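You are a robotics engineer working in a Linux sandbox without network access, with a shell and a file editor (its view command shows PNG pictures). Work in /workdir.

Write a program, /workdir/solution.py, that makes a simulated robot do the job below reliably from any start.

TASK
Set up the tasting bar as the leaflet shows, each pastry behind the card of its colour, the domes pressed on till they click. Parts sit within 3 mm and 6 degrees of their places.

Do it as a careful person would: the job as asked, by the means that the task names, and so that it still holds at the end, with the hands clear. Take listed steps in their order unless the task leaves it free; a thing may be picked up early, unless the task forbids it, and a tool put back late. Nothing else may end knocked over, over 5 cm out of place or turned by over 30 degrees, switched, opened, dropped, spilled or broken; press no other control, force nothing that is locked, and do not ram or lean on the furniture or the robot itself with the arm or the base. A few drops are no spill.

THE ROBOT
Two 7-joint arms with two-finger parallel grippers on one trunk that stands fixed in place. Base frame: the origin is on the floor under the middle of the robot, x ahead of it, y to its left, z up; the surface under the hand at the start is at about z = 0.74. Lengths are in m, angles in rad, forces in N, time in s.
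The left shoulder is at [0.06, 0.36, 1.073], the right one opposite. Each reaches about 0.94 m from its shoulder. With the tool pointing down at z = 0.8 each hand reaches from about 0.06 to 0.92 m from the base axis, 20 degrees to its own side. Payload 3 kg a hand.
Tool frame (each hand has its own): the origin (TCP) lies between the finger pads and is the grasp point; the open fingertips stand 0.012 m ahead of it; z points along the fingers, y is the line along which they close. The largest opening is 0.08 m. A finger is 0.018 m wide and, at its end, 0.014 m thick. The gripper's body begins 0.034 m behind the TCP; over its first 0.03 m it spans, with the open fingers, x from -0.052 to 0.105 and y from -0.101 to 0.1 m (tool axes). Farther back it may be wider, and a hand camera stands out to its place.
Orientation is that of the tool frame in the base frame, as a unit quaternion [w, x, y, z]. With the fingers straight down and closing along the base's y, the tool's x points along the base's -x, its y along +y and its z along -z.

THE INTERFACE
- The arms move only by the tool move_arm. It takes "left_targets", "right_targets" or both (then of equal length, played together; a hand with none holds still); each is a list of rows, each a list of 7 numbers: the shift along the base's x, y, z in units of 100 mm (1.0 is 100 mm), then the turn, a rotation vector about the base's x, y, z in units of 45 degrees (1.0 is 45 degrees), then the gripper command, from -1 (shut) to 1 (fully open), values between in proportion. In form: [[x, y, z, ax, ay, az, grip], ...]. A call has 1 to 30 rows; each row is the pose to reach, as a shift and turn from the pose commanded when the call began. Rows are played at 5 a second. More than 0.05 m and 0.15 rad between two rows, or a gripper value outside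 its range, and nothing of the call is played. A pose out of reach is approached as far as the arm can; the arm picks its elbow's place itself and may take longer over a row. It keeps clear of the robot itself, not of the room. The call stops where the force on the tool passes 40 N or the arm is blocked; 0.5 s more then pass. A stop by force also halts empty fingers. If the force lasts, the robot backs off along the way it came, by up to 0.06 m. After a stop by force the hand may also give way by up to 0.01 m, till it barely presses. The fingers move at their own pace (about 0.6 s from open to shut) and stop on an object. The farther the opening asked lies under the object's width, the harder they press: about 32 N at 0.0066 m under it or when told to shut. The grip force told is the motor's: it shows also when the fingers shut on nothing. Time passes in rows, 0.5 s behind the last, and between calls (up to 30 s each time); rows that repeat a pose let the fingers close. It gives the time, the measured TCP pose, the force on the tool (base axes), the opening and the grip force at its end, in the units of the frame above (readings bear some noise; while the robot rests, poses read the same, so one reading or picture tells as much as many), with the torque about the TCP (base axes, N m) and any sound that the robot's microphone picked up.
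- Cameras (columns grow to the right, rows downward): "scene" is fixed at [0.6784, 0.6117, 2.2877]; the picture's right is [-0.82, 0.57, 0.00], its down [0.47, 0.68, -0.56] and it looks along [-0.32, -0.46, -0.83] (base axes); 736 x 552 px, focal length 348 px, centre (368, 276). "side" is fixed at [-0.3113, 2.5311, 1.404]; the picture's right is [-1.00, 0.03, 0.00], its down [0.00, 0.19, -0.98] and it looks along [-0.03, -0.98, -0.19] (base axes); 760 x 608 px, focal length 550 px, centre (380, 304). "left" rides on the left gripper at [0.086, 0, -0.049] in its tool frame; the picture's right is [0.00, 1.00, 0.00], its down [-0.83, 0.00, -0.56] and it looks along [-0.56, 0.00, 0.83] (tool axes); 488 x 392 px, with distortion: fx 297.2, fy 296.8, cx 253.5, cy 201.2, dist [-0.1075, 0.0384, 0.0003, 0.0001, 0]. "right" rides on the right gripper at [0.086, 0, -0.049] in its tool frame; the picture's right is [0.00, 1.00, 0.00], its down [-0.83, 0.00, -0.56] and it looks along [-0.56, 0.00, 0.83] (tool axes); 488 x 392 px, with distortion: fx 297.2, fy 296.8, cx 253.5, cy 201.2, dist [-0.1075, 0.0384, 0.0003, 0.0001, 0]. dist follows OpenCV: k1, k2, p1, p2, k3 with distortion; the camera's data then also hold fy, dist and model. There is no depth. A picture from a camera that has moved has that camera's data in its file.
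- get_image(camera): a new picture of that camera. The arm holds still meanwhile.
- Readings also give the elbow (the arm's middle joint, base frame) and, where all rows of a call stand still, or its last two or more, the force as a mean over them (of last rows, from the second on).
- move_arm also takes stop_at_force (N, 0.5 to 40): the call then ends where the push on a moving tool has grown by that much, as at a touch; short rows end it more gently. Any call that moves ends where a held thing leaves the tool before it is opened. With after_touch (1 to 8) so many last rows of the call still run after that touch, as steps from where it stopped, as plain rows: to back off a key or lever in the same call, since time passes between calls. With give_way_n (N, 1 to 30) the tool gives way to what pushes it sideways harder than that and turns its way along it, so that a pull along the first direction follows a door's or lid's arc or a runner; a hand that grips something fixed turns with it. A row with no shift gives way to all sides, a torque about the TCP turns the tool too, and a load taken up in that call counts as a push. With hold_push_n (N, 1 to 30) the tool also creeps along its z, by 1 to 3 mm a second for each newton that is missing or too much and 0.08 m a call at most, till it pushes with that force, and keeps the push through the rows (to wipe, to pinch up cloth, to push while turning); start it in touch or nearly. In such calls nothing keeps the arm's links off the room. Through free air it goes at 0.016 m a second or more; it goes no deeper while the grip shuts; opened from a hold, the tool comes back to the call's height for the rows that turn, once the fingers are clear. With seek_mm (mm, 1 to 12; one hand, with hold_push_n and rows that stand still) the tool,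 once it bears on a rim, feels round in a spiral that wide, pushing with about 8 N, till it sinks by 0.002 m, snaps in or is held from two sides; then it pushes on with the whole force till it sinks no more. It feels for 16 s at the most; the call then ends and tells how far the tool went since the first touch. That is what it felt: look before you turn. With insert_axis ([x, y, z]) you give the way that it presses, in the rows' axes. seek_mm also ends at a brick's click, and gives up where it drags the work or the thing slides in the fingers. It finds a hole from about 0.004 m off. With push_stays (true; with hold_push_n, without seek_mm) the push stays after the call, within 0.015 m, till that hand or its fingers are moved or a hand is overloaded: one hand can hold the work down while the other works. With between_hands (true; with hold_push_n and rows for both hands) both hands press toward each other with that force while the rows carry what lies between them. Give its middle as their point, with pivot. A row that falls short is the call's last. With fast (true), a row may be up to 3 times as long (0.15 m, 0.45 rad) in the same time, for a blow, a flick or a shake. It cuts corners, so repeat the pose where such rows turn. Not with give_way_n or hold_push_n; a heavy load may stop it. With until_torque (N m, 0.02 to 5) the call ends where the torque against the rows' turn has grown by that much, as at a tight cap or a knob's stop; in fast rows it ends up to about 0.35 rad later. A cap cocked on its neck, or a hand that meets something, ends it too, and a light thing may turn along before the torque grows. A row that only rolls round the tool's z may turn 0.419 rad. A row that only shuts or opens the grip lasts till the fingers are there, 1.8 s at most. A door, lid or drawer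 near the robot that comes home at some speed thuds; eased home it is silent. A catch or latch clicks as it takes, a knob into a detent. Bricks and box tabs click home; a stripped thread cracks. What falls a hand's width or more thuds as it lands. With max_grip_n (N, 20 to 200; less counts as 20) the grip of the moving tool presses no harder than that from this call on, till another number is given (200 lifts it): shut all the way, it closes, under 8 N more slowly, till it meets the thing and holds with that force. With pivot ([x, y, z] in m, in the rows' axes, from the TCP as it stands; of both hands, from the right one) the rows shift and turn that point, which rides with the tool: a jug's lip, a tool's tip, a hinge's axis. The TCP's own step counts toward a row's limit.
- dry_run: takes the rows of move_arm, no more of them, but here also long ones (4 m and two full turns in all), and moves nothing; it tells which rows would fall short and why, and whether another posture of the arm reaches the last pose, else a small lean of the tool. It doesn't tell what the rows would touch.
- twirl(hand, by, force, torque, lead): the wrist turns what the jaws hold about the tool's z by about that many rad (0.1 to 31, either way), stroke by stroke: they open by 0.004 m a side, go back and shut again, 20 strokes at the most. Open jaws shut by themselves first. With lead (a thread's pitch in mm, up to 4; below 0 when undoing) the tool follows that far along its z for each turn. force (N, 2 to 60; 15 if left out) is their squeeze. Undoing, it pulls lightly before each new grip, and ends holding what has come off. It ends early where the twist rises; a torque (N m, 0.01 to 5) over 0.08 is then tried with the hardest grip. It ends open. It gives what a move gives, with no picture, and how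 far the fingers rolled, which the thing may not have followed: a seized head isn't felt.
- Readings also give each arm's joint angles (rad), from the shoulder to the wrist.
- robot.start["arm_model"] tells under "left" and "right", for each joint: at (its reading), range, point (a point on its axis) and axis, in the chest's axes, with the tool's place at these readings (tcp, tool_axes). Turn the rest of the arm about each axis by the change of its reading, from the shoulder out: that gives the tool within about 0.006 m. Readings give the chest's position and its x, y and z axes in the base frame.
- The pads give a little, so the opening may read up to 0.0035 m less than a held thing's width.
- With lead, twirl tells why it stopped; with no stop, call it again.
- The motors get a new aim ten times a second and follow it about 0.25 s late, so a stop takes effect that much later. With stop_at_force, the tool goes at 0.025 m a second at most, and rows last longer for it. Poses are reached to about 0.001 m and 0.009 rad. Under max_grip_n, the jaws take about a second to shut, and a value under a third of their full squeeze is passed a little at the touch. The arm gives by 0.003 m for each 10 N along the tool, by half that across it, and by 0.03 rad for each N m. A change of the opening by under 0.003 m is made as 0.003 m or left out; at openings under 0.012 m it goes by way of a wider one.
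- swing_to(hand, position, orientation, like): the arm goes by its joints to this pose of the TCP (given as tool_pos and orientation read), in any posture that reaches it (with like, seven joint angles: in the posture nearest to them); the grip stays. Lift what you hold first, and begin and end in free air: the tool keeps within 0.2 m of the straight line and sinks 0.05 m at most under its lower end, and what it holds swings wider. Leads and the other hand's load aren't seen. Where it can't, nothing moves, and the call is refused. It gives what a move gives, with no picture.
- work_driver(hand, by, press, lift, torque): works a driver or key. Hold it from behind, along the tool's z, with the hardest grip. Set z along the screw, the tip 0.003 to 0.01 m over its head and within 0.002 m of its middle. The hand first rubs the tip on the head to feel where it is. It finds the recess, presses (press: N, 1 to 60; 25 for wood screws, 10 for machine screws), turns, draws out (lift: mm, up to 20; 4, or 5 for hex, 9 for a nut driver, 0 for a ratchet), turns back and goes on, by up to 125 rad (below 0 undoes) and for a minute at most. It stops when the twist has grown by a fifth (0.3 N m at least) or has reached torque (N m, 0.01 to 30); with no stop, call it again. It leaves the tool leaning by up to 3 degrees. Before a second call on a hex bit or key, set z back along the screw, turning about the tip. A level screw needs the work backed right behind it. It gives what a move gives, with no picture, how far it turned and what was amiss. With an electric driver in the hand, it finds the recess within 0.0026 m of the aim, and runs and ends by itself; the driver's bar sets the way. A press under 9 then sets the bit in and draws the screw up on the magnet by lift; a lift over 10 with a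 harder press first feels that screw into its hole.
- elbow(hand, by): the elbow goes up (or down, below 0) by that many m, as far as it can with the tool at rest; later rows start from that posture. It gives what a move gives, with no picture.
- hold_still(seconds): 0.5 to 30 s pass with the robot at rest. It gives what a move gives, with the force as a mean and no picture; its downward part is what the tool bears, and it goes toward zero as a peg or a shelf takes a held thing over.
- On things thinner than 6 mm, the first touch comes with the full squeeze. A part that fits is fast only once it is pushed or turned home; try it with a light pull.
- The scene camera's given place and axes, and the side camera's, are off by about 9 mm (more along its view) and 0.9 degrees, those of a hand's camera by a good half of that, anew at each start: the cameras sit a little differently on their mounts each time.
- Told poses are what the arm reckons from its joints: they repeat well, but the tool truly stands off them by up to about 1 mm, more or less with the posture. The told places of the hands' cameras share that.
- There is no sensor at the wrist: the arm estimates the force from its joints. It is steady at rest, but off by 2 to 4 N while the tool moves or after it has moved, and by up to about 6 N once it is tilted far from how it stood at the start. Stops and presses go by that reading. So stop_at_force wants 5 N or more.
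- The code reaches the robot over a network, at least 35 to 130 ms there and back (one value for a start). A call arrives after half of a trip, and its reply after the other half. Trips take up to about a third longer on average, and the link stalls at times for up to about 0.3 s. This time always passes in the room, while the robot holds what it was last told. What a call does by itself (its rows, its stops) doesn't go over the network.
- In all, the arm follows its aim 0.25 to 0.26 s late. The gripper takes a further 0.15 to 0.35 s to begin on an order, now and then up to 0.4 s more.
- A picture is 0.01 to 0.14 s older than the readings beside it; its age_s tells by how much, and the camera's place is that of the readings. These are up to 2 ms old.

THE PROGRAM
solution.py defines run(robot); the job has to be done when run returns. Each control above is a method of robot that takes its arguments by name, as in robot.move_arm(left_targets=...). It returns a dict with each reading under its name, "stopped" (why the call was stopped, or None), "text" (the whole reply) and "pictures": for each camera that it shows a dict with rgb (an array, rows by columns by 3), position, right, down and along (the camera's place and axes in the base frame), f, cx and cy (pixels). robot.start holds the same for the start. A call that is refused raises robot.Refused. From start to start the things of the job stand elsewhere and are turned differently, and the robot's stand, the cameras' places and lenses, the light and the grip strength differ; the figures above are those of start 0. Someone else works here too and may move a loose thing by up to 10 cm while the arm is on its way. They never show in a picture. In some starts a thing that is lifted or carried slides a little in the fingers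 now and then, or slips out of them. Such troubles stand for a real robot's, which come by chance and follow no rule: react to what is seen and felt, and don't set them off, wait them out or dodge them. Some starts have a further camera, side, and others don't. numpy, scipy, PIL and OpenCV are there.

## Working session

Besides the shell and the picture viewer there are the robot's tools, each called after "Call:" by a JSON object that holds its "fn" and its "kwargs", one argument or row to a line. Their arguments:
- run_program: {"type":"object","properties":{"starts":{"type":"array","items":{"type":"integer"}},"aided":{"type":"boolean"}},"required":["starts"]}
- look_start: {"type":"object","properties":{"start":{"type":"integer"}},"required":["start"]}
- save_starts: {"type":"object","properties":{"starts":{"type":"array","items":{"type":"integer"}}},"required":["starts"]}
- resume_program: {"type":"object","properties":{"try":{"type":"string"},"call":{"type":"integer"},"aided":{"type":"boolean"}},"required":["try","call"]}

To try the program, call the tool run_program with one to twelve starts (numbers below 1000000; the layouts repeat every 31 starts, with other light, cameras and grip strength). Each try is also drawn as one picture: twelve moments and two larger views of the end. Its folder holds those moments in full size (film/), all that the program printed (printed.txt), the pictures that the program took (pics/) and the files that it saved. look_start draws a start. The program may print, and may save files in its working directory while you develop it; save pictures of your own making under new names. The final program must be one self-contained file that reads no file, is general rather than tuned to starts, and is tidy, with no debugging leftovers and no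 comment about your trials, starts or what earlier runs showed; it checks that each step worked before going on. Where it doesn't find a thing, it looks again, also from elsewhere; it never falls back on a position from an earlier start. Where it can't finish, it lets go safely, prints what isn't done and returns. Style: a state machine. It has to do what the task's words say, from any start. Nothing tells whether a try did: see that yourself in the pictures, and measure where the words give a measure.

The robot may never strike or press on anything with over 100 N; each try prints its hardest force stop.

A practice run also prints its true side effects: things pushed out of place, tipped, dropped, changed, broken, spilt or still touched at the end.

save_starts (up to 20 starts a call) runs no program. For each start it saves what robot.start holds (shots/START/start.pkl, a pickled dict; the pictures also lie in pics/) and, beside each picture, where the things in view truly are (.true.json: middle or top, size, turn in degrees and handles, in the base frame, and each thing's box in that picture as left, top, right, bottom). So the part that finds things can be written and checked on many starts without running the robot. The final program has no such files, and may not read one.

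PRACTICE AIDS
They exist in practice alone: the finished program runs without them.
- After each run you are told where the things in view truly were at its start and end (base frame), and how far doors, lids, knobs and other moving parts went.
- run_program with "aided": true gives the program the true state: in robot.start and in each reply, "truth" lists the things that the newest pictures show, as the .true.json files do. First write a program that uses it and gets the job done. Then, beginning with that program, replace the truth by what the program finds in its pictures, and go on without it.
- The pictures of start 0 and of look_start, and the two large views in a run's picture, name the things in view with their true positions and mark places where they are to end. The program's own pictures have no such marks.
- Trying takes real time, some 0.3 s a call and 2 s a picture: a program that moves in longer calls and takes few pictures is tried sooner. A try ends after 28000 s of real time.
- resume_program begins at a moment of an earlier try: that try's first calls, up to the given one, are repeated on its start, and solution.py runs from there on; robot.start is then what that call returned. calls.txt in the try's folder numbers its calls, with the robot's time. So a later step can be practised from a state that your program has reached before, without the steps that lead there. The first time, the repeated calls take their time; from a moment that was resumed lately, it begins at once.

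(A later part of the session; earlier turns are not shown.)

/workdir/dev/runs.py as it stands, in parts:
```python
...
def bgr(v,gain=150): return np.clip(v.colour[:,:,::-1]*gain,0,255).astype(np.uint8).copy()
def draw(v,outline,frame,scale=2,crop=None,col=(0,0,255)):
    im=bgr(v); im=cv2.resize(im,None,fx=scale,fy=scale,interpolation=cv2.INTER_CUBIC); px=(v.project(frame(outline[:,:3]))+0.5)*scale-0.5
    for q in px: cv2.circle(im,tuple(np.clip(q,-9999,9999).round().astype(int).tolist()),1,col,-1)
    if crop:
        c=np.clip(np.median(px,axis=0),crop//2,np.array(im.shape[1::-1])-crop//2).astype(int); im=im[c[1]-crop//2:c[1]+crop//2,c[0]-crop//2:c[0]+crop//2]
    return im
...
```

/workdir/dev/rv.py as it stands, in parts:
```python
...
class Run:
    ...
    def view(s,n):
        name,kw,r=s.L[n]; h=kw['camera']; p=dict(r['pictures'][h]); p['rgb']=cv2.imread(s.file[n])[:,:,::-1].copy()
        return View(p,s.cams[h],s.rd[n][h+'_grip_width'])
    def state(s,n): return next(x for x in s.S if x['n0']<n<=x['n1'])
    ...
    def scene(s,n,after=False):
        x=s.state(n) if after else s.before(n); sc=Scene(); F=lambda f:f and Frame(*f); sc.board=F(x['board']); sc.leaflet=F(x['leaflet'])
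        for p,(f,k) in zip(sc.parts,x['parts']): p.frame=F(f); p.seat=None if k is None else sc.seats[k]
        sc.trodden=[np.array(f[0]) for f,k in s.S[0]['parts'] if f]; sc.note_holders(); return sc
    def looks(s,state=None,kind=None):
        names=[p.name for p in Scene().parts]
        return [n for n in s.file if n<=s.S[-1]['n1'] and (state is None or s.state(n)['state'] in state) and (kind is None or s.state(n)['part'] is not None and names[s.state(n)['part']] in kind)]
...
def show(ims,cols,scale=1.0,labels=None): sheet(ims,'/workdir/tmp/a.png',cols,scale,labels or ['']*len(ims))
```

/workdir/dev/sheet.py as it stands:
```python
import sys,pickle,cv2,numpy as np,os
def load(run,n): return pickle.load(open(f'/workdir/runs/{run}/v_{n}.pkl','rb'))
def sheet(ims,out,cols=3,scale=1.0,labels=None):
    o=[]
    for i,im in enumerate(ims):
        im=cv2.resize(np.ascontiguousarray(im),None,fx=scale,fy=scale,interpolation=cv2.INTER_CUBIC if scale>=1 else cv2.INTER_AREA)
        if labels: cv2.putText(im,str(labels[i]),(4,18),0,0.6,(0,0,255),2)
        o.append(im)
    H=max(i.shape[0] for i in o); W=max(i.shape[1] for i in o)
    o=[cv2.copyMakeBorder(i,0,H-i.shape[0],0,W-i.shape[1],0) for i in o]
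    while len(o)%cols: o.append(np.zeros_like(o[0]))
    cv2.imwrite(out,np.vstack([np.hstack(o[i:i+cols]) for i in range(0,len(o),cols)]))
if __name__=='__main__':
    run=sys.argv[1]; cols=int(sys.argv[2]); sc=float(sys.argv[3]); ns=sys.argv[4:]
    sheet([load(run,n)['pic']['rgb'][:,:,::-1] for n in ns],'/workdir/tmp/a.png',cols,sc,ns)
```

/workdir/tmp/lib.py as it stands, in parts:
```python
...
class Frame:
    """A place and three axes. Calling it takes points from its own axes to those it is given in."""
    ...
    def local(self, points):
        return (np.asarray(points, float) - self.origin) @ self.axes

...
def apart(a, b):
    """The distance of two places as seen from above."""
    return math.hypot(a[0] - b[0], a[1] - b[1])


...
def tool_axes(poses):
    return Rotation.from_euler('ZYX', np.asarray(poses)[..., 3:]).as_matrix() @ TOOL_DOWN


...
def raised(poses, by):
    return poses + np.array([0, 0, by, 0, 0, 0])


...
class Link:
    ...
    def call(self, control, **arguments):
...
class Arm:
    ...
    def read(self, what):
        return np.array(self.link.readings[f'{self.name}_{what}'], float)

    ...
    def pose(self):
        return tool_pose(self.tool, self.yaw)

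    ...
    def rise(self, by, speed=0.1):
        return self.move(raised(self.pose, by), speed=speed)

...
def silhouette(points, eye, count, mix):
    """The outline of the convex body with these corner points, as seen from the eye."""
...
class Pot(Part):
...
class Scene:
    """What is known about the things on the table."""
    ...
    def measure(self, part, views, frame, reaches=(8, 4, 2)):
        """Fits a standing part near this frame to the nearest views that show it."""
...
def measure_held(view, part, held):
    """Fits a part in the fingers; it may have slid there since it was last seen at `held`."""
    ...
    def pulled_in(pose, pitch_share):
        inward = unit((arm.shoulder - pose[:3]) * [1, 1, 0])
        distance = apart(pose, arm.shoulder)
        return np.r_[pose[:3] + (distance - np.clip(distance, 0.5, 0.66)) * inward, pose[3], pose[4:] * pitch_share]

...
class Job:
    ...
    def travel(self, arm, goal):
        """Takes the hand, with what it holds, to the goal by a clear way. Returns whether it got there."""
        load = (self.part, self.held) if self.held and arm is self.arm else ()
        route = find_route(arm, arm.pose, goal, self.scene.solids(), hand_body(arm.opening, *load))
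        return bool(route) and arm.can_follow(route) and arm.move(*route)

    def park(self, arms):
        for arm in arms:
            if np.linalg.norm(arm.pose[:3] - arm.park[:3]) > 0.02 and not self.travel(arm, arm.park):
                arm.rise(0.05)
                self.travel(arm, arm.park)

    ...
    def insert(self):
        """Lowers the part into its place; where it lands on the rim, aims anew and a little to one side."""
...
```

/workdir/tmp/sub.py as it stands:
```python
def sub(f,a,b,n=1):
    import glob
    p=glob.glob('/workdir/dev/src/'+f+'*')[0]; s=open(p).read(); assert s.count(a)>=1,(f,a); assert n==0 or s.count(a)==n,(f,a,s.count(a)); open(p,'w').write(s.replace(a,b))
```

```bash
cd /workdir && ls runs/022_start0 runs | head -80; cat runs/022_start0/trace.txt | head -150
```

```text
runs:
003_start0
004_start0
005_start0
006_start0
006_start5
007_start1
007_start10
007_start11
007_start12
007_start13
007_start2
007_start3
007_start4
007_start6
007_start7
007_start8
007_start9
008_start0
009_start0
010_start0
011_start12
012_start12
013_start0
014_start0
014_start31
014_start62
015_start0
015_start31
015_start62
015_start93
016_start0
016_start31
016_start62
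016_start93
017_start0
017_start62
017_start93
018_start0
018_start31
018_start62
018_start93
019_start0
019_start124
019_start155
019_start62
020_start124
020_start155
020_start62
021_start0
021_start124
021_start155
022_start0
022_start1
022_start6

runs/022_start0:
calls.txt
film
film.png
log.pkl
pics
printed.txt
scenes.pkl
solution.py
trace.txt
0 55 survey > CHOOSE None None Rcal(0.98 1989) Rcal(0.99 1621) missing 
44 55 choose > APPROACH cup l cost 3 yaw 0>0 pitch 0 Seat
44 76 approach > GRASP cup l M(1.7,0.2 0.96 77)
50 85 grasp > CARRY cup l M(0.2,0.0 0.76 61) H(0.6,-0.2 p0.6 0.59 36)
57 88 carry > AIM cup l
59 92 aim > INSERT cup l H(0.8,-0.6 p-0.0 0.63 38) B(-0.3,-0.3 0.90 122) H(0.6,-0.4 p-0.1 1.00 61) B(-0.3,-0.3 0.87 81)
63 94 insert > RELEASE cup l
65 98 release > CHECK cup l
67 98 check > CHOOSE cup l B(-0.2,-0.4 0.94 130) M(-0.4,0.4 1.00 48)
68 98 choose > APPROACH cup l cost 4 yaw 0>0 pitch 0 Seat
68 103 approach > GRASP cup l M(0.0,0.0 0.99 79)
72 112 grasp > CARRY cup l M(-0.5,0.3 0.72 58) H(0.4,-0.7 p-0.1 0.77 46)
79 116 carry > AIM cup l
81 120 aim > INSERT cup l H(0.4,-0.5 p0.1 0.67 40) B(-0.3,-0.6 0.97 145) H(0.2,-0.3 p-0.1 0.92 56) B(-0.5,0.0 0.85 77)
85 123 insert > RELEASE cup l
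87 126 release > CHECK cup l
89 126 check > CHOOSE cup l B(-0.2,-0.5 0.94 145) M(0.7,0.5 1.00 48)
90 126 choose > APPROACH cup l cost 4 yaw 0>0 pitch 0 Seat
90 131 approach > GRASP cup l M(1.9,0.3 1.00 80)
94 141 grasp > CARRY cup l M(-0.6,0.1 0.74 59) H(0.5,-0.9 p-0.3 0.63 38)
101 145 carry > AIM cup l
103 149 aim > INSERT cup l H(0.3,-0.5 p-0.2 0.75 45) B(-0.3,-0.2 0.97 144) H(0.2,-0.3 p-0.3 0.97 59) B(-0.4,-0.1 0.86 87)
107 153 insert > RELEASE cup l left3.5
110 156 release > CHECK cup l
112 156 check > CHOOSE cup l B(-0.3,-0.3 0.91 133) M(-0.5,0.2 1.00 48)
113 156 choose > APPROACH cup l cost 5 yaw 30>30 pitch 10 Seat
113 162 approach > GRASP cup l M(-0.1,0.1 0.96 77)
117 172 grasp > CARRY cup l M(-0.0,-0.1 0.94 75) H(0.3,-0.0 p-0.2 0.86 54)
124 176 carry > AIM cup l
126 180 aim > INSERT cup l H(0.3,-0.1 p-0.2 0.94 59) B(-0.4,-0.4 0.96 152) H(0.3,-0.2 p-0.3 1.00 62) B(-0.6,-0.7 0.96 112)
130 183 insert > RELEASE cup l
132 187 release > CHECK cup l
134 187 check > CHOOSE cup l B(-0.3,-0.6 0.97 166) M(0.5,0.3 1.00 48)
135 187 choose > APPROACH green_pastry l cost 5 yaw 40>40 pitch 0 Seat
135 193 approach > GRASP green_pastry l M(1.0,1.9 0.99 99)
139 207 grasp > SURVEY green_pastry l M(0.3,0.3 0.83 83) H(0.0,1.6 p-0.3 0.05 4) !!slipped out
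149 257 survey > CHOOSE green_pastry l Rcu(0.1,0.7 0.99 278) Rcu(-0.5,-0.1 0.95 202) Rcu(-0.4,0.1 0.95 267) Rcu(0.4,0.2 0.95 217) missing 
186 257 choose > APPROACH green_pastry l cost 4 yaw 70>70 pitch 0 Seat
186 272 approach > GRASP green_pastry l M(0.8,1.7 0.82 82)
192 282 grasp > CARRY green_pastry l M(-0.1,0.5 0.69 69) H(-1.2,-0.1 p0.5 0.85 73)
200 285 carry > AIM green_pastry l
202 289 aim > INSERT green_pastry l H(-1.1,-0.1 p0.5 0.85 73) B(-0.0,-1.4 0.85 93) H(-1.2,-0.0 p0.5 0.85 73) B(-0.4,-1.3 0.79 69)
206 292 insert > RELEASE green_pastry l
208 295 release > CHECK green_pastry l
210 295 check > CHOOSE green_pastry l B(0.1,-1.2 0.87 105) M(-0.1,1.2 0.86 65)
211 295 choose > APPROACH purple_pastry l cost 5 yaw 60>50 pitch 0 Seat
211 300 approach > GRASP purple_pastry l M(1.0,1.6 0.94 94)
215 310 grasp > CARRY purple_pastry l M(0.2,0.4 0.66 66) H(-0.6,0.3 p0.4 0.57 50)
223 314 carry > AIM purple_pastry l
225 318 aim > INSERT purple_pastry l H(-1.6,0.8 p-0.0 0.86 76) B(-0.1,-1.4 0.96 152) H(-1.1,0.6 p-0.4 0.95 84) B(-0.1,-1.1 0.86 125)
229 321 insert > RELEASE purple_pastry l
231 324 release > CHECK purple_pastry l
233 324 check > CHOOSE purple_pastry l B(0.0,-1.4 0.93 176) M(-0.9,-0.8 1.00 76)
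234 324 choose > APPROACH yellow_pastry l cost 5 yaw 50>50 pitch 0 Seat
234 331 approach > GRASP yellow_pastry l M(1.4,0.2 0.96 96)
238 341 grasp > CARRY yellow_pastry l M(-0.2,0.1 0.92 92) H(-1.2,-0.8 p0.1 0.92 79)
246 345 carry > AIM yellow_pastry l
248 349 aim > INSERT yellow_pastry l H(-1.2,-0.9 p0.1 0.91 78) B(-0.0,-1.0 0.93 112) H(-1.3,-0.8 p-0.0 0.76 65) B(-0.1,-1.4 0.83 102)
252 352 insert > RELEASE yellow_pastry l
254 355 release > CHECK yellow_pastry l
256 355 check > CHOOSE yellow_pastry l B(-0.3,-1.4 0.94 140) M(-1.5,0.4 0.87 66)
257 355 choose > APPROACH brown_pastry l cost 5 yaw 50>50 pitch 0 Seat
257 360 approach > GRASP brown_pastry l M(1.2,1.6 0.93 93)
261 371 grasp > CARRY brown_pastry l M(-0.3,0.6 0.90 90) H(-0.1,-0.2 p-0.1 0.91 78)
269 377 carry > AIM brown_pastry l
271 380 aim > INSERT brown_pastry l H(0.4,-0.4 p0.2 0.71 61) B(-0.3,-1.2 0.95 188) H(0.0,-0.3 p-0.1 0.72 63) B(-0.3,-1.3 0.88 122)
275 384 insert > RELEASE brown_pastry l
277 387 release > CHECK brown_pastry l
279 387 check > CHOOSE brown_pastry l B(-0.3,-1.2 0.95 213) M(-0.1,0.4 0.86 66)
280 387 choose > APPROACH dome l cost 1 yaw 50>50 pitch 0 Seat
280 391 approach > GRASP dome l M(0.0,-0.8 1.00 40)
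284 400 grasp > CARRY dome l M(0.0,0.0 0.88 36) H(-0.1,-0.5 p-0.0 0.92 12)
291 403 carry > AIM dome l
293 407 aim > INSERT dome l H(-0.1,-0.5 p-0.0 0.77 10) B(-0.3,-1.3 0.98 202) H(0.0,-0.2 p0.1 1.00 13) B(-0.5,-1.5 0.92 160)
297 411 insert > PRESS dome l
300 422 press > RELEASE dome l
309 426 release > CHECK dome l
311 426 check > CHOOSE dome l B(-0.1,-1.2 0.97 207) M(-0.1,-0.8 1.00 40)
312 426 choose > APPROACH dome r cost 1 yaw 0>0 pitch 0 Seat
312 437 approach > GRASP dome r M(-1.2,-0.6 0.97 39)
318 446 grasp > CARRY dome r M(0.5,-0.0 1.00 42) H(0.0,-0.2 p0.1 1.00 12)
325 450 carry > AIM dome r
327 454 aim > INSERT dome r H(-0.1,-0.4 p-0.0 0.69 9) B(-0.2,0.5 0.87 113) H(-0.1,-0.5 p0.0 0.85 11) B(-0.1,0.5 0.75 60)
331 456 insert > PRESS dome r
333 465 press > RELEASE dome r
340 468 release > CHECK dome r
342 468 check > CHOOSE dome r B(-0.3,0.2 0.88 119) M(0.5,0.8 1.00 41)
343 468 choose > APPROACH dome r cost 2 yaw 0>0 pitch 0 Seat
343 474 approach > GRASP dome r M(0.4,-0.4 1.00 40)
347 483 grasp > CARRY dome r M(1.3,0.1 0.98 41) H(0.0,0.1 p0.0 1.00 12)
354 488 carry > AIM dome r
356 492 aim > INSERT dome r H(0.1,0.7 p0.0 0.62 8) B(-0.9,0.1 0.88 114) H(0.0,0.1 p-0.0 0.92 11) B(-0.6,0.3 0.77 61)
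360 494 insert > PRESS dome r left3.7
362 508 press > RELEASE dome r
373 511 release > CHECK dome r
375 511 check > CHOOSE dome r B(-0.8,0.3 0.85 126) M(0.3,0.4 1.00 41)
376 511 choose > APPROACH dome l cost 4 yaw 0>0 pitch -10 Seat
376 515 approach > CHOOSE dome l !!the hand did not get over it
379 515 choose > APPROACH dome l cost 4 yaw -30>-30 pitch -10 Seat
379 516 approach > CHOOSE dome l !!the hand did not get over it
381 516 choose > APPROACH dome l cost 4 yaw -60>-60 pitch -10 Seat
381 518 approach > CHOOSE dome l !!the hand did not get over it
383 518 choose > APPROACH dome r cost 4 yaw 100>80 pitch -10 Seat
383 524 approach > GRASP dome r M(-0.5,0.6 1.00 41)
387 533 grasp > CARRY dome r M(-0.3,0.1 0.44 18) H(-0.0,0.0 p0.0 0.00 0)
394 538 carry > AIM dome r
396 542 aim > INSERT dome r H(0.3,2.1 p-0.1 0.17 2) B(-0.9,-0.6 0.80 66) H(0.4,2.2 p-0.1 0.42 5) B(-1.1,-0.9 0.75 61)
400 545 insert > PRESS dome r left3.1
402 551 press > RELEASE dome r
407 554 release > CHECK dome r
409 554 check > CHOOSE dome r B(-1.2,-0.7 0.81 74) M(0.6,-0.2 0.95 39)
410 554 choose > APPROACH brown_card r cost 7 yaw 173>180 pitch 10 Seat
410 563 approach > GRASP brown_card r M(-0.7,-0.8 0.93 56) M(1.8,-1.6 0.73 44) M(2.2,4.3 0.75 45) M(-1.7,-4.1 0.34 20) M(1.6,-0.3 0.40 23)
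414 572 grasp > CARRY brown_card r M(-0.7,0.0 0.79 48) H(0.0,-0.8 p-0.9 0.91 64)
421 576 carry > AIM brown_card r
423 580 aim > INSERT brown_card r H(0.0,-0.8 p-0.9 0.91 64) B(0.1,-0.9 0.76 97) H(-0.2,-0.8 p-1.1 0.91 64) B(0.0,-1.0 0.82 40)
427 586 insert > AIM brown_card r left11.0
431 586 aim > INSERT brown_card r H(2.4,0.4 p5.7 0.96 70) B(0.1,-1.3 0.77 34)
432 590 insert > RELEASE brown_card r left1.7
435 593 release > CHECK brown_card r
437 593 check > CHOOSE brown_card r B(0.3,-0.7 0.79 70) M(-0.4,0.5 0.97 58)
438 593 choose > APPROACH green_card r cost 6 yaw 173>180 pitch 10 Seat
438 598 approach > GRASP green_card r M(0.6,-0.3 0.98 59) M(0.7,-0.1 0.33 19)
442 607 grasp > CARRY green_card r M(-1.1,0.5 0.79 48) H(0.1,-1.0 p-0.8 0.92 65)
449 613 carry > AIM green_card r
451 617 aim > INSERT green_card r H(0.3,-1.1 p-0.6 0.75 53) B(-0.0,-1.2 0.99 98) H(0.1,-0.9 p-0.9 0.92 65) B(-0.2,-1.3 0.93 50)
455 622 insert > RELEASE green_card r
458 625 release > CHECK green_card r
460 625 check > CHOOSE green_card r B(-0.1,-1.0 0.88 66) M(-2.2,-0.4 0.93 56)
461 625 choose > APPROACH yellow_card r cost 7 yaw 173>180 pitch 10 Seat
461 631 approach > GRASP yellow_card r M(-0.7,0.3 0.93 56)
465 640 grasp > CARRY yellow_card r M(-0.6,0.3 0.77 47) H(0.0,-0.7 p-1.0 0.90 64)
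472 646 carry > AIM yellow_card r
474 650 aim > INSERT yellow_card r H(0.1,-0.7 p-0.9 0.83 59) B(-0.2,-1.1 0.67 60) H(-0.5,-0.6 p-1.5 0.89 63) B(0.2,-1.2 1.00 32)
478 655 insert > AIM yellow_card r left11.7
482 655 aim > INSERT yellow_card r H(-0.8,-0.6 p-1.9 0.92 65) B(0.2,-1.3 0.97 28)
483 660 insert > AIM yellow_card r left10.6
487 660 aim > INSERT yellow_card r H(1.9,-0.2 p2.6 0.96 69) B(0.2,-1.4 1.00 24)
488 665 insert > RELEASE yellow_card r
491 668 release > CHECK yellow_card r
493 668 check > CHOOSE yellow_card r B(-0.1,-1.0 0.76 47) M(-1.0,-1.8 0.78 47)
494 668 choose > APPROACH purple_card r cost 8 yaw 173>180 pitch 10 Seat
494 675 approach > GRASP purple_card r M(1.4,0.7 1.00 60) M(1.9,2.5 0.40 23)
498 684 grasp > CARRY purple_card r M(-1.3,0.3 0.79 48) H(0.1,-0.9 p-1.0 1.00 73)
505 689 carry > AIM purple_card r
507 693 aim > INSERT purple_card r H(-0.1,-0.8 p-1.4 1.00 74) B(-0.3,-0.9 0.79 53) H(-0.0,-0.7 p-1.1 0.95 69) B(-1.3,-0.8 0.89 8)
511 698 insert > AIM purple_card r left11.2
515 698 aim > INSERT purple_card r H(-0.1,-0.7 p-1.2 0.85 62) B(-1.4,-1.2 0.80 4)
516 704 insert > AIM purple_card r left9.4
521 704 aim > INSERT purple_card r H(1.4,-0.4 p1.7 0.93 68) B(-0.6,-1.3 1.00 3)
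```

```bash
cd /workdir && python3 dev/slides.py 022_start1 022_start6 022_start0 2>&1 | cut -c1-200; python3 - <<'E'
import sys; sys.path.insert(0,'dev')
from rv import *
for run in ('022_start1','022_start6','022_start0'):
    R=Run(run); P=Scene().parts
    for n,(name,kw,r) in R.L.items():
        if name=='move_arm' and r['stopped'] and 'left the tool' in r['stopped'] and n<=R.S[-1]['n1']:
            h='left' if 'left_targets' in kw else 'right'; x=R.state(n)
            g=[y for y in R.S if y['state']=='grasp' and y['n0']<n][-1]
            print(run,n,x['state'],P[x['part']],'z %.3f'%r[h+'_tool_pos'][2],'since grasp dz %.0f dxy %.0f'%((r[h+'_tool_pos'][2]-g['goal'][2])*1e3,apart(r[h+'_tool_pos'],g['goal'])*1e3),r.get('heard'))
E
```

```text
022_start1 cup 183:car(32,49,-82 t0)
022_start1 cup 251:car(-7,11,-60 t0)
022_start1 rod 384:gra(0,-0,-7 t0)
022_start1 rod 663:aim(0,-1,-2 t0)
022_start1 brown card 2093:ins(-2,1,1 t1)
022_start1 yellow card 3397:car(0,-0,-60 t1)
022_start1 carries 27
022_start6 yellow card 502:car(20,-50,-84 t4)
022_start6 carries 18
022_start0 carries 15
022_start1 183 carry cup z 0.846 since grasp dz 83 dxy 191 None
022_start1 251 carry cup z 0.846 since grasp dz 83 dxy 228 None
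022_start1 780 aim dome z 0.791 since grasp dz 10 dxy 1 None
022_start1 3397 carry yellow card z 0.840 since grasp dz 61 dxy 1 None
022_start1 3863 grasp rod z 0.891 since grasp dz 31 dxy 1 None
022_start6 502 carry yellow card z 0.863 since grasp dz 84 dxy 55 None
```

```bash
cd /workdir && for s in 1 6; do grep -o '!!.*' runs/022_start$s/trace.txt | sort | uniq -c; done; cat dev/runs.py | head -80
```

```text
      2 !!did not stay where it was set down
      3 !!does not go in
      1 !!is not in its place
     29 !!no way to its place
      2 !!not where it was
      5 !!slipped out
     11 !!the hand did not get over it
      7 !!the hand met something on its way down
      1 !!did not stay where it was set down
      2 !!does not go in
      7 !!no way to its place
      2 !!not where it was
      1 !!slipped out
      2 !!the hand did not get over it
import pickle,cv2,numpy as np,glob,os,sys,json
sys.path.insert(0,'/workdir/dev')
from sheet import sheet
def lib():
    g={}
    exec(compile(''.join(open(f).read() for f in sorted(glob.glob('/workdir/dev/src/*.py'))),'/workdir/tmp/lib.py','exec'),g)
    open('/workdir/tmp/lib.py','w').write(''.join(open(f).read() for f in sorted(glob.glob('/workdir/dev/src/*.py'))))
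    return g
def log(run,rgb=True):
    d=run if '/' in run else f'/workdir/runs/{run}'; o=[]
    fs=iter(sorted([f for f in glob.glob(d+'/pics/*.png') if not os.path.basename(f).startswith('000')],key=lambda f:int(os.path.basename(f).split('_')[0])))
    with open(d+'/log.pkl','rb') as f:
        while True:
            try: n,name,kw,r=pickle.load(f)
            except EOFError: break
            if rgb:
                for c,p in r['pictures'].items():
                    fn=f'{d}/pics/000_{c}.png' if name=='start' else (next(fs) if name=='get_image' else '')
                    if os.path.exists(fn): p['rgb']=cv2.imread(fn)[:,:,::-1].copy(); p['file']=os.path.basename(fn)
            o.append((n,name,kw,r))
    return o
def pics(run):
    "list of (n, hand, picture, readings)"
    o=[];rd=None
    for n,name,kw,r in log(run):
        if 'left_tool_pos' in r: rd=r
        if name=='get_image': o.append((n,kw['camera'],r['pictures'][kw['camera']],rd))
    return o
def truth(start):
    th={}
    for f in glob.glob(f'/workdir/shots/{start%31}/pics/*.true.json'):
        for t in json.load(open(f))['things']: th[(t['name'],tuple(t['centre']))]=t
    return list(th.values())
if __name__=='__main__':
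    run=sys.argv[1]; cols=int(sys.argv[2]); sc=float(sys.argv[3]); ns=[int(a) for a in sys.argv[4:]]
    fs=sorted(glob.glob(f'/workdir/runs/{run}/pics/*.png'),key=lambda f:int(os.path.basename(f).split('_')[0]))
    num=lambda f:int(os.path.basename(f).split('_')[0])
    if len(ns)==2 and ns[1]<0: fs=[f for f in fs if ns[0]<=num(f)<=-ns[1]]
    else: fs=[f for f in fs if (num(f) in ns if ns else num(f)>0)]
    sheet([cv2.imread(f) for f in fs],'/workdir/tmp/a.png',cols,sc,[os.path.basename(f)[:-4] for f in fs])
def survey(G,run,n=None):
    L=log(run); st=L[0][3]; cams={}; views={'left':[],'right':[]}
    for h in views:
        w,x,y,z=st[h+'_orientation']; cams[h]=G['Camera'](st['pictures'][h],G['Frame'](st[h+'_tool_pos'],G['Rotation'].from_quat([x,y,z,w]).as_matrix()))
    for k,h,p,rd in pics(run)[:n]: views[h].append(G['View'](p,cams[h],rd[h+'_grip_width']))
    return cams,views
SURV=lambda: sorted(glob.glob('/workdir/runs/00[67]_start*'),key=lambda r:int(r.split('start')[1]))

def calibrated(G,run,n=12):
    cams,views=survey(G,run,n)
    for h in views:
        cams[h].correction[:3]=G['find_pads'](views[h])
        for v in views[h]: v.update()
    b=G['spot_board'](views['left']+views['right']); fits={h:G['calibrate'](views[h],b) for h in views}
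    return cams,views,fits
def bgr(v,gain=150): return np.clip(v.colour[:,:,::-1]*gain,0,255).astype(np.uint8).copy()
def draw(v,outline,frame,scale=2,crop=None,col=(0,0,255)):
    im=bgr(v); im=cv2.resize(im,None,fx=scale,fy=scale,interpolation=cv2.INTER_CUBIC); px=(v.project(frame(outline[:,:3]))+0.5)*scale-0.5
    for q in px: cv2.circle(im,tuple(np.clip(q,-9999,9999).round().astype(int).tolist()),1,col,-1)
    if crop:
        c=np.clip(np.median(px,axis=0),crop//2,np.array(im.shape[1::-1])-crop//2).astype(int); im=im[c[1]-crop//2:c[1]+crop//2,c[0]-crop//2:c[0]+crop//2]
    return im
def side(v,c,nx,ny,res,grid=5,gain=150):
    d=np.array(c)-v.place; d[2]=0; d/=np.linalg.norm(d); ex=np.array([d[1],-d[0],0]); ey=np.array([0,0,1.])
    gx,gy=np.meshgrid((np.arange(nx)-nx//2)*res,-(np.arange(ny)-ny//2)*res)
    uv=v.project(np.array(c)+gx[...,None]*ex+gy[...,None]*ey).astype(np.float32)
    im=cv2.remap(bgr(v,gain),uv[...,0],uv[...,1],cv2.INTER_CUBIC); k=grid/1000/res
    for i in range(-40,41):
        x=int(round(nx//2+i*k)); y=int(round(ny//2-i*k))
        if i%2==0: cv2.putText(im,str(i*grid),(x-10,12),0,.35,(0,0,255)); cv2.putText(im,str(i*grid),(0,y+4),0,.35,(0,0,255))
        for j in range(-40,41): cv2.circle(im,(x,int(round(ny//2-j*k))),1,(0,0,255),-1)
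    return im
def closeups(G,run,start,startrun=None):
    "dict file number -> View, using the stored calibration of that start"
    cal=pickle.load(open('/workdir/tmp/cal.pkl','rb')); cams=survey(G,startrun or [r for r in SURV() if r.endswith('start%d'%start)][0],0)[0]; o={}
    for h in cams: cams[h].correction,cams[h].table_tint=cal[start,h][:2]
    for k,h,p,rd in pics(run): o[int(p['file'].split('_')[0])]=G['View'](p,cams[h],rd[h+'_grip_width'])
    return o
```

```bash
cd /workdir && cp -r dev/src dev/src_v2
python3 - <<'E'
import sys; sys.path.insert(0,'tmp')
from sub import sub
# 1 posture
sub('05','''    def rows(self, shifts''','''    @property
    def twist(self):
        """The roll of the upper arm, which creeps away from zero as the hand goes round the table."""
        return abs(self.read('joint angles')[2])

    def swing_home(self):
        """Goes by the joints to the parking pose, in the arm's plain posture."""
        x, y, z, w = Rotation.from_matrix(tool_axes(self.park)).as_quat()
        try:
            self.link.call('swing_to', hand=self.name, position=self.park[:3].tolist(), orientation=[w, x, y, z], like=PLAIN_POSTURE)
            self.yaw = self.park[3]
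        except self.link.robot.Refused as refusal:
            print('The arm could not be parked:', refusal)

    def rows(self, shifts''')
sub('05','''FULL_OPENING = 0.08
''','''FULL_OPENING = 0.08
PLAIN_POSTURE = [-0.32, -0.4, 0.0, 2.3, 0.0, 1.45, -0.32]
''')
sub('50','''            if np.linalg.norm(arm.pose[:3] - arm.park[:3]) > 0.02 and not self.travel(arm, arm.park):
                arm.rise(0.05)
                self.travel(arm, arm.park)
''','''            is_parked = np.linalg.norm(arm.pose[:3] - arm.park[:3]) < 0.02 or self.travel(arm, arm.park)
            if not is_parked:
                arm.rise(max(0.03, 0.98 - arm.pose[2]))
                is_parked = self.travel(arm, arm.park)
            if arm.twist > 0.15 if is_parked else arm.pose[2] > 0.95:
                arm.swing_home()
''')
sub('50','''        self.park(other for other in self.arms if other is not arm)
''','''        self.park(other for other in self.arms if other is not arm or arm.twist > 0.45)
''')
# 2 routes
sub('35','''    for lift in (0.0, 0.015, 0.03, 0.05, 0.07, 0.09, 0.12, 0.15, 0.19, 0.24):
        height = goal[2] + lift
        a, b = raised(start, max(0.0, height - start[2])), raised(goal, lift)
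''','''    for lift in (0.0, 0.015, 0.03, 0.05, 0.07, 0.09, 0.12, 0.15, 0.19, 0.24, 0.3):
        a, b = (raised(end, max(0.0, ends[:, 2].min() + lift - end[2])) for end in ends)
''')
sub('35','''        for way in ([a, b], [a, raised(b, a[2] - b[2]), b], [a, pulled_in(a, 1), pulled_in(b, 1), b],
                    [a, pulled_in(a, 0), pulled_in(b, 0), b]):''','''        for way in ([a, b], [a, raised(b, a[2] - b[2]), b], [a, pulled_in(a, 1), pulled_in(b, 1), b],
                    [a, pulled_in(a, 0), pulled_in(b, 0), b]):''')
# 3
sub('50','(0.70, 0.32, 1.04, 170, -10)','(0.70, 0.32, 1.04, -170, -10)')
E
python3 - <<'E'
import sys; sys.path.insert(0,'/workdir/dev')
from rv import *
# pot pictures
ims=[];lab=[]
for run in ('022_start0','022_start6','022_start1'):
    R=Run(run)
    for n in R.looks(('approach','grasp','aim','check'),('toothpick pot',))[:6]:
        x=R.state(n); print(run,n,x['state'])
        v=R.view(n); ims.append(bgr(v)); lab.append('%s %d %s'%(run[-1],n,x['state']))
show(ims[:12],4,0.8,lab[:12])
E
```

```text
022_start0 538 approach
022_start0 541 grasp
022_start0 545 grasp
022_start0 548 aim
022_start0 551 aim
022_start0 556 check
022_start6 1239 approach
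022_start6 1242 grasp
022_start6 1246 grasp
022_start6 1249 aim
022_start6 1252 aim
022_start6 1257 check
022_start1 3509 approach
022_start1 3512 grasp
022_start1 3516 grasp
022_start1 3519 aim
022_start1 3522 aim
022_start1 3527 check
```

View /workdir/tmp/a.png

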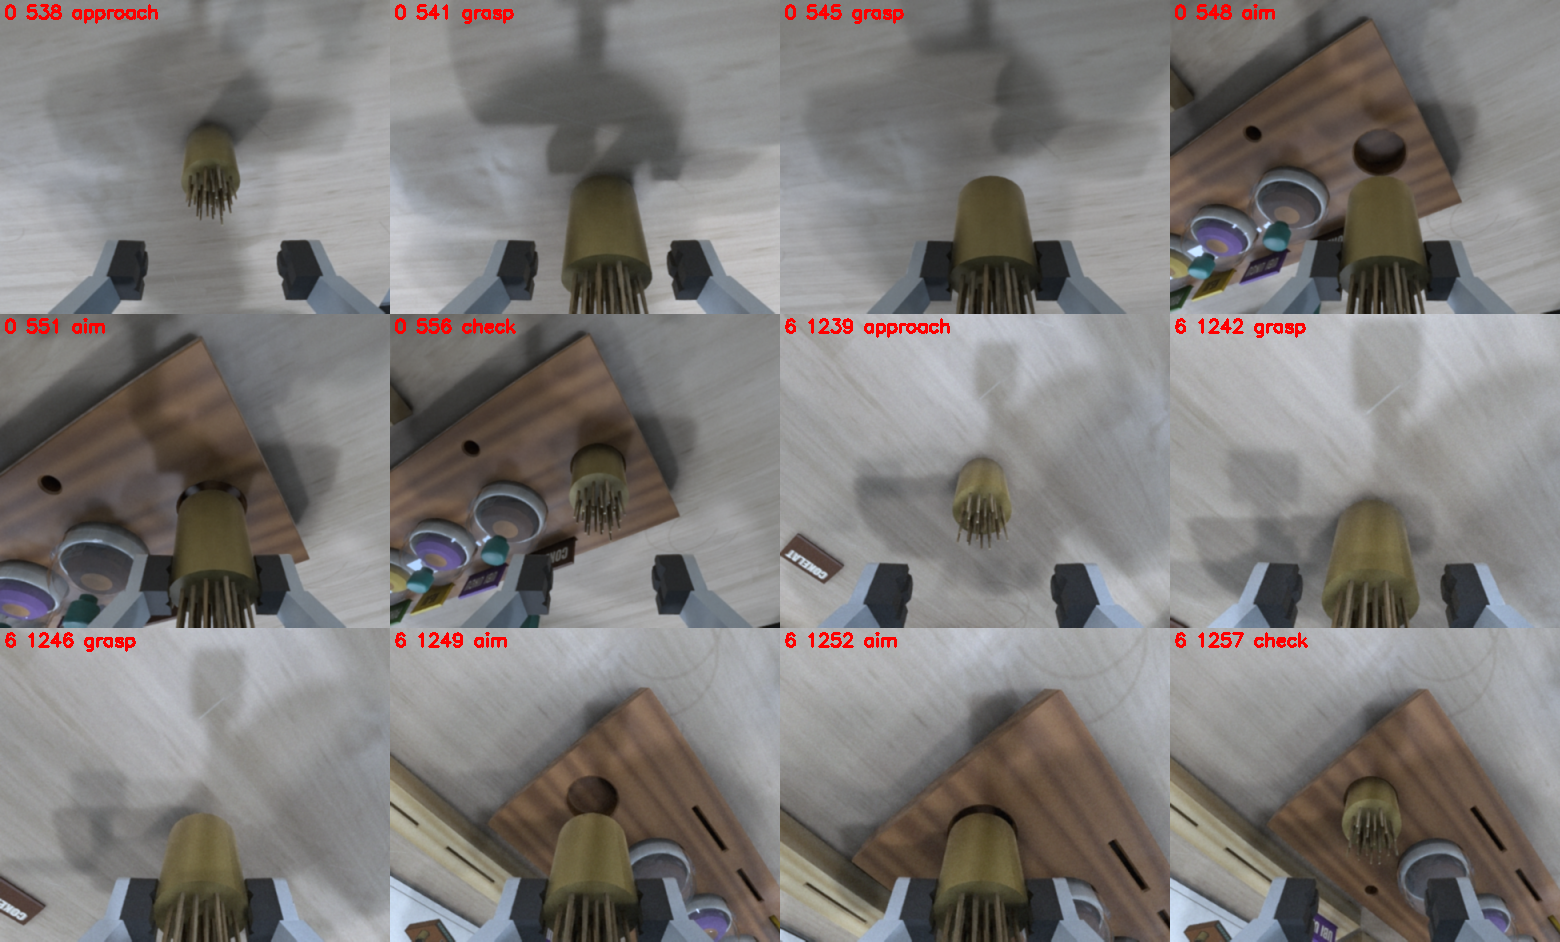

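```bash
cd /workdir && cat > tmp/t_pot.py <<'E'
import sys; sys.path.insert(0,'/workdir/dev')
from rv import *
def mk(mix,drop):
    def outline(self,eye):
        o=silhouette(self.BODY,eye,80,np.array(mix))
        return o[o[:,2]<0.0455] if drop else o
    return outline
Rs=[Run(r) for r in ('022_start0','022_start6','022_start1')]
for mix,drop in (((0,-1,1),0),((0.7,-1.4,0.7),0),((0.7,-1.4,0.7),1),((0.8,-1.7,1),1),((1,-2,1),1)):
    Pot.outline=mk(mix,drop); o=[]
    for R in Rs:
        for n in R.looks(('approach','grasp','aim','check'),('toothpick pot',))[:6]:
            x=R.state(n); sc=R.scene(n); p=sc.parts[1]; v=R.view(n)
            if x['state']=='check': fr=sc.board@sc.seats[16].frame
            elif x['state']=='aim' or x['state']=='grasp' and v.opening<.04:
                f=measure_held(v,p,Frame(*x['held'])); o.append('H%.2f'%f.share); continue
            else: fr=p.frame
            f=sc.measure(p,[v],fr); o.append('%s%.2f/%d(%.1f)'%(x['state'][0],f.share,f.count,apart(f.frame.origin,fr.origin)*1e3))
        # survey after
        k=[i for i,x in enumerate(R.S) if x['state']=='survey' and x['n0']>n][0]; x=R.S[k]; vs=[R.view(m) for m in R.file if x['n0']<m<=x['n1']]
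        sc=R.scene(x['n0']+1); fr=sc.board@sc.seats[16].frame; f=sc.measure(sc.parts[1],vs,fr,(4,2)); o.append('S%.2f/%d(%.1f) |'%(f.share,f.count,apart(f.frame.origin,fr.origin)*1e3))
        x=R.S[0]; vs=[R.view(m) for m in R.file if x['n0']<m<=x['n1']]; sc=R.scene(1,True); fr=sc.parts[1].frame; f=sc.measure(sc.parts[1],vs,fr); o.append('F%.2f/%d(%.1f) |'%(f.share,f.count,apart(f.frame.origin,fr.origin)*1e3))
    print(mix,drop,*o)
E
python3 tmp/t_pot.py
```

```text
(0, -1, 1) 0 a0.57/46(1.0) g0.62/50(0.7) H0.71 H0.44 H0.44 c0.24/12(0.2) S0.42/87(0.8) | F0.94/225(0.0) | a0.81/65(0.4) g0.74/49(0.0) H0.87 H0.45 H0.49 c0.42/22(0.5) S0.51/81(0.8) | F0.96/153(0.0) | a0.65/52(0.6) g0.56/45(0.5) H0.68 H0.66 H0.44 c0.27/14(1.6) S0.47/97(0.6) | F0.91/146(0.0) |
(0.7, -1.4, 0.7) 0 a0.12/10(1.1) g0.01/1(0.8) H0.02 H0.34 H0.40 c0.43/22(0.4) S0.71/146(0.4) | F0.26/62(0.3) | a0.39/31(0.1) g0.21/14(0.7) H0.11 H0.58 H0.40 c0.58/31(0.6) S0.73/116(0.4) | F0.31/49(0.1) | a0.14/11(0.2) g0.05/4(1.1) H0.07 H0.38 H0.33 c0.43/22(0.4) S0.74/152(0.7) | F0.21/33(0.8) |
(0.7, -1.4, 0.7) 1 a0.02/1(0.0) g0.00/0(0.0) H0.03 H0.47 H0.57 c0.58/11(0.9) S0.66/27(0.9) | F0.33/53(0.4) | a0.20/9(0.5) g0.11/6(0.2) H0.12 H0.65 H0.55 c0.44/7(0.9) S0.81/44(0.6) | F0.31/29(0.3) | a0.12/6(0.1) g0.02/1(0.6) H0.10 H0.52 H0.45 c0.47/9(1.3) S0.67/28(0.2) | F0.20/20(0.8) |
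(0.8, -1.7, 1) 1 a0.45/22(0.7) g0.73/40(0.7) H0.97 H0.82 H0.57 c0.53/10(0.3) S0.68/28(1.6) | F0.98/160(0.2) | a0.49/22(0.4) g0.47/25(0.2) H0.68 H0.49 H0.44 c0.69/11(1.8) S0.61/33(1.7) | F0.87/81(0.1) | a0.50/24(0.6) g0.55/31(0.6) H0.97 H0.83 H0.50 c0.55/11(0.3) S0.62/26(0.9) | F0.80/78(0.1) |
(1, -2, 1) 1 a0.33/16(0.5) g0.18/10(0.4) H0.47 H0.85 H0.75 c0.58/11(1.4) S0.59/24(1.0) | F0.79/128(0.4) | a0.34/15(0.2) g0.45/24(0.2) H0.60 H0.85 H0.82 c0.72/13(1.8) S0.78/42(0.7) | F0.73/68(0.3) | a0.44/21(0.8) g0.34/19(0.8) H0.53 H0.67 H0.67 c0.63/12(0.9) S0.69/29(0.2) | F0.51/50(0.1) |
```

```bash
cd /workdir && sed -i 's/^for mix,drop in .*/for mix,drop in (((0,-1,1),1),((0.4,-1.4,1),1),((0.6,-1.6,1),1),((0.8,-1.7,1),0),((1.2,-2.2,1),0),((1.5,-2.5,1),0)):/' tmp/t_pot.py && python3 tmp/t_pot.py
```

```text
(0, -1, 1) 1 a0.47/23(0.5) g0.71/39(0.7) H1.00 H0.57 H0.60 c0.47/9(4.5) S0.56/23(1.3) | F1.00/163(0.3) | a0.80/36(0.4) g0.72/38(0.1) H0.97 H0.54 H0.59 c0.33/6(2.2) S0.61/33(1.5) | F0.95/89(0.1) | a0.67/32(0.6) g0.68/38(0.5) H0.95 H0.93 H0.62 c0.53/10(0.9) S0.64/27(0.5) | F0.90/88(0.3) |
(0.4, -1.4, 1) 1 a0.45/22(0.5) g0.45/25(0.6) H0.95 H0.70 H0.68 c0.53/10(0.7) S0.61/25(1.2) | F0.96/156(0.4) | a0.51/23(0.4) g0.58/31(0.1) H0.87 H0.70 H0.62 c0.61/11(1.3) S0.67/36(1.3) | F0.89/83(0.1) | a0.50/24(0.5) g0.48/27(0.6) H0.82 H0.79 H0.60 c0.68/13(0.6) S0.57/24(0.2) | F0.80/78(0.3) |
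(0.6, -1.6, 1) 1 a0.41/20(0.5) g0.35/19(0.6) H0.78 H0.78 H0.70 c0.58/11(0.7) S0.61/25(1.2) | F0.91/148(0.4) | a0.44/20(0.2) g0.58/31(0.2) H0.75 H0.80 H0.60 c0.67/12(1.8) S0.70/38(1.0) | F0.88/82(0.1) | a0.44/21(0.6) g0.46/26(0.7) H0.75 H0.69 H0.64 c0.68/13(0.6) S0.62/26(0.2) | F0.65/64(0.3) |
(0.8, -1.7, 1) 0 a0.54/43(1.0) g0.65/52(0.7) H0.68 H0.63 H0.47 c0.53/27(0.9) S0.62/129(0.6) | F0.94/225(0.1) | a0.66/53(0.3) g0.55/36(0.1) H0.63 H0.48 H0.40 c0.57/30(0.7) S0.75/118(0.3) | F0.91/146(0.1) | a0.59/47(0.6) g0.49/39(0.5) H0.71 H0.60 H0.37 c0.47/24(0.3) S0.66/136(0.7) | F0.88/141(0.2) |
(1.2, -2.2, 1) 0 a0.35/28(1.0) g0.20/16(0.6) H0.18 H0.58 H0.54 c0.71/36(0.8) S0.82/170(0.3) | F0.55/133(0.3) | a0.47/38(0.3) g0.38/25(0.4) H0.44 H0.76 H0.60 c0.66/35(0.7) S0.86/136(0.4) | F0.64/102(0.3) | a0.45/36(0.6) g0.28/22(0.8) H0.32 H0.43 H0.52 c0.63/32(0.2) S0.85/172(0.7) | F0.47/75(0.3) |
(1.5, -2.5, 1) 0 a0.24/19(0.6) g0.15/12(0.9) H0.11 H0.58 H0.61 c0.78/40(0.8) S0.86/179(0.3) | F0.40/97(0.3) | a0.47/38(0.3) g0.36/24(0.5) H0.24 H0.82 H0.58 c0.72/38(0.7) S0.87/138(0.4) | F0.56/90(0.4) | a0.30/24(0.5) g0.25/20(0.7) H0.23 H0.40 H0.48 c0.63/32(0.2) S0.88/178(0.7) | F0.41/65(0.3) |
```

```bash
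cd /workdir && python3 - <<'E'
import sys; sys.path.insert(0,'/workdir/dev')
from rv import *
ims=[]
for run,ns in (('022_start0',(538,541,556)),('022_start6',(1239,1242,1257))):
    R=Run(run)
    for n in ns:
        sc=R.scene(n); p=sc.parts[1]; v=R.view(n); fr=p.frame or sc.board@sc.seats[16].frame
        f=sc.measure(p,[v],fr)
        ims.append(draw(v,p.outline(f.frame.local(v.place)),f.frame,4 if n not in (541,1242) else 2.5,500))
show(ims,3)
E
```

```text
(no output)
```

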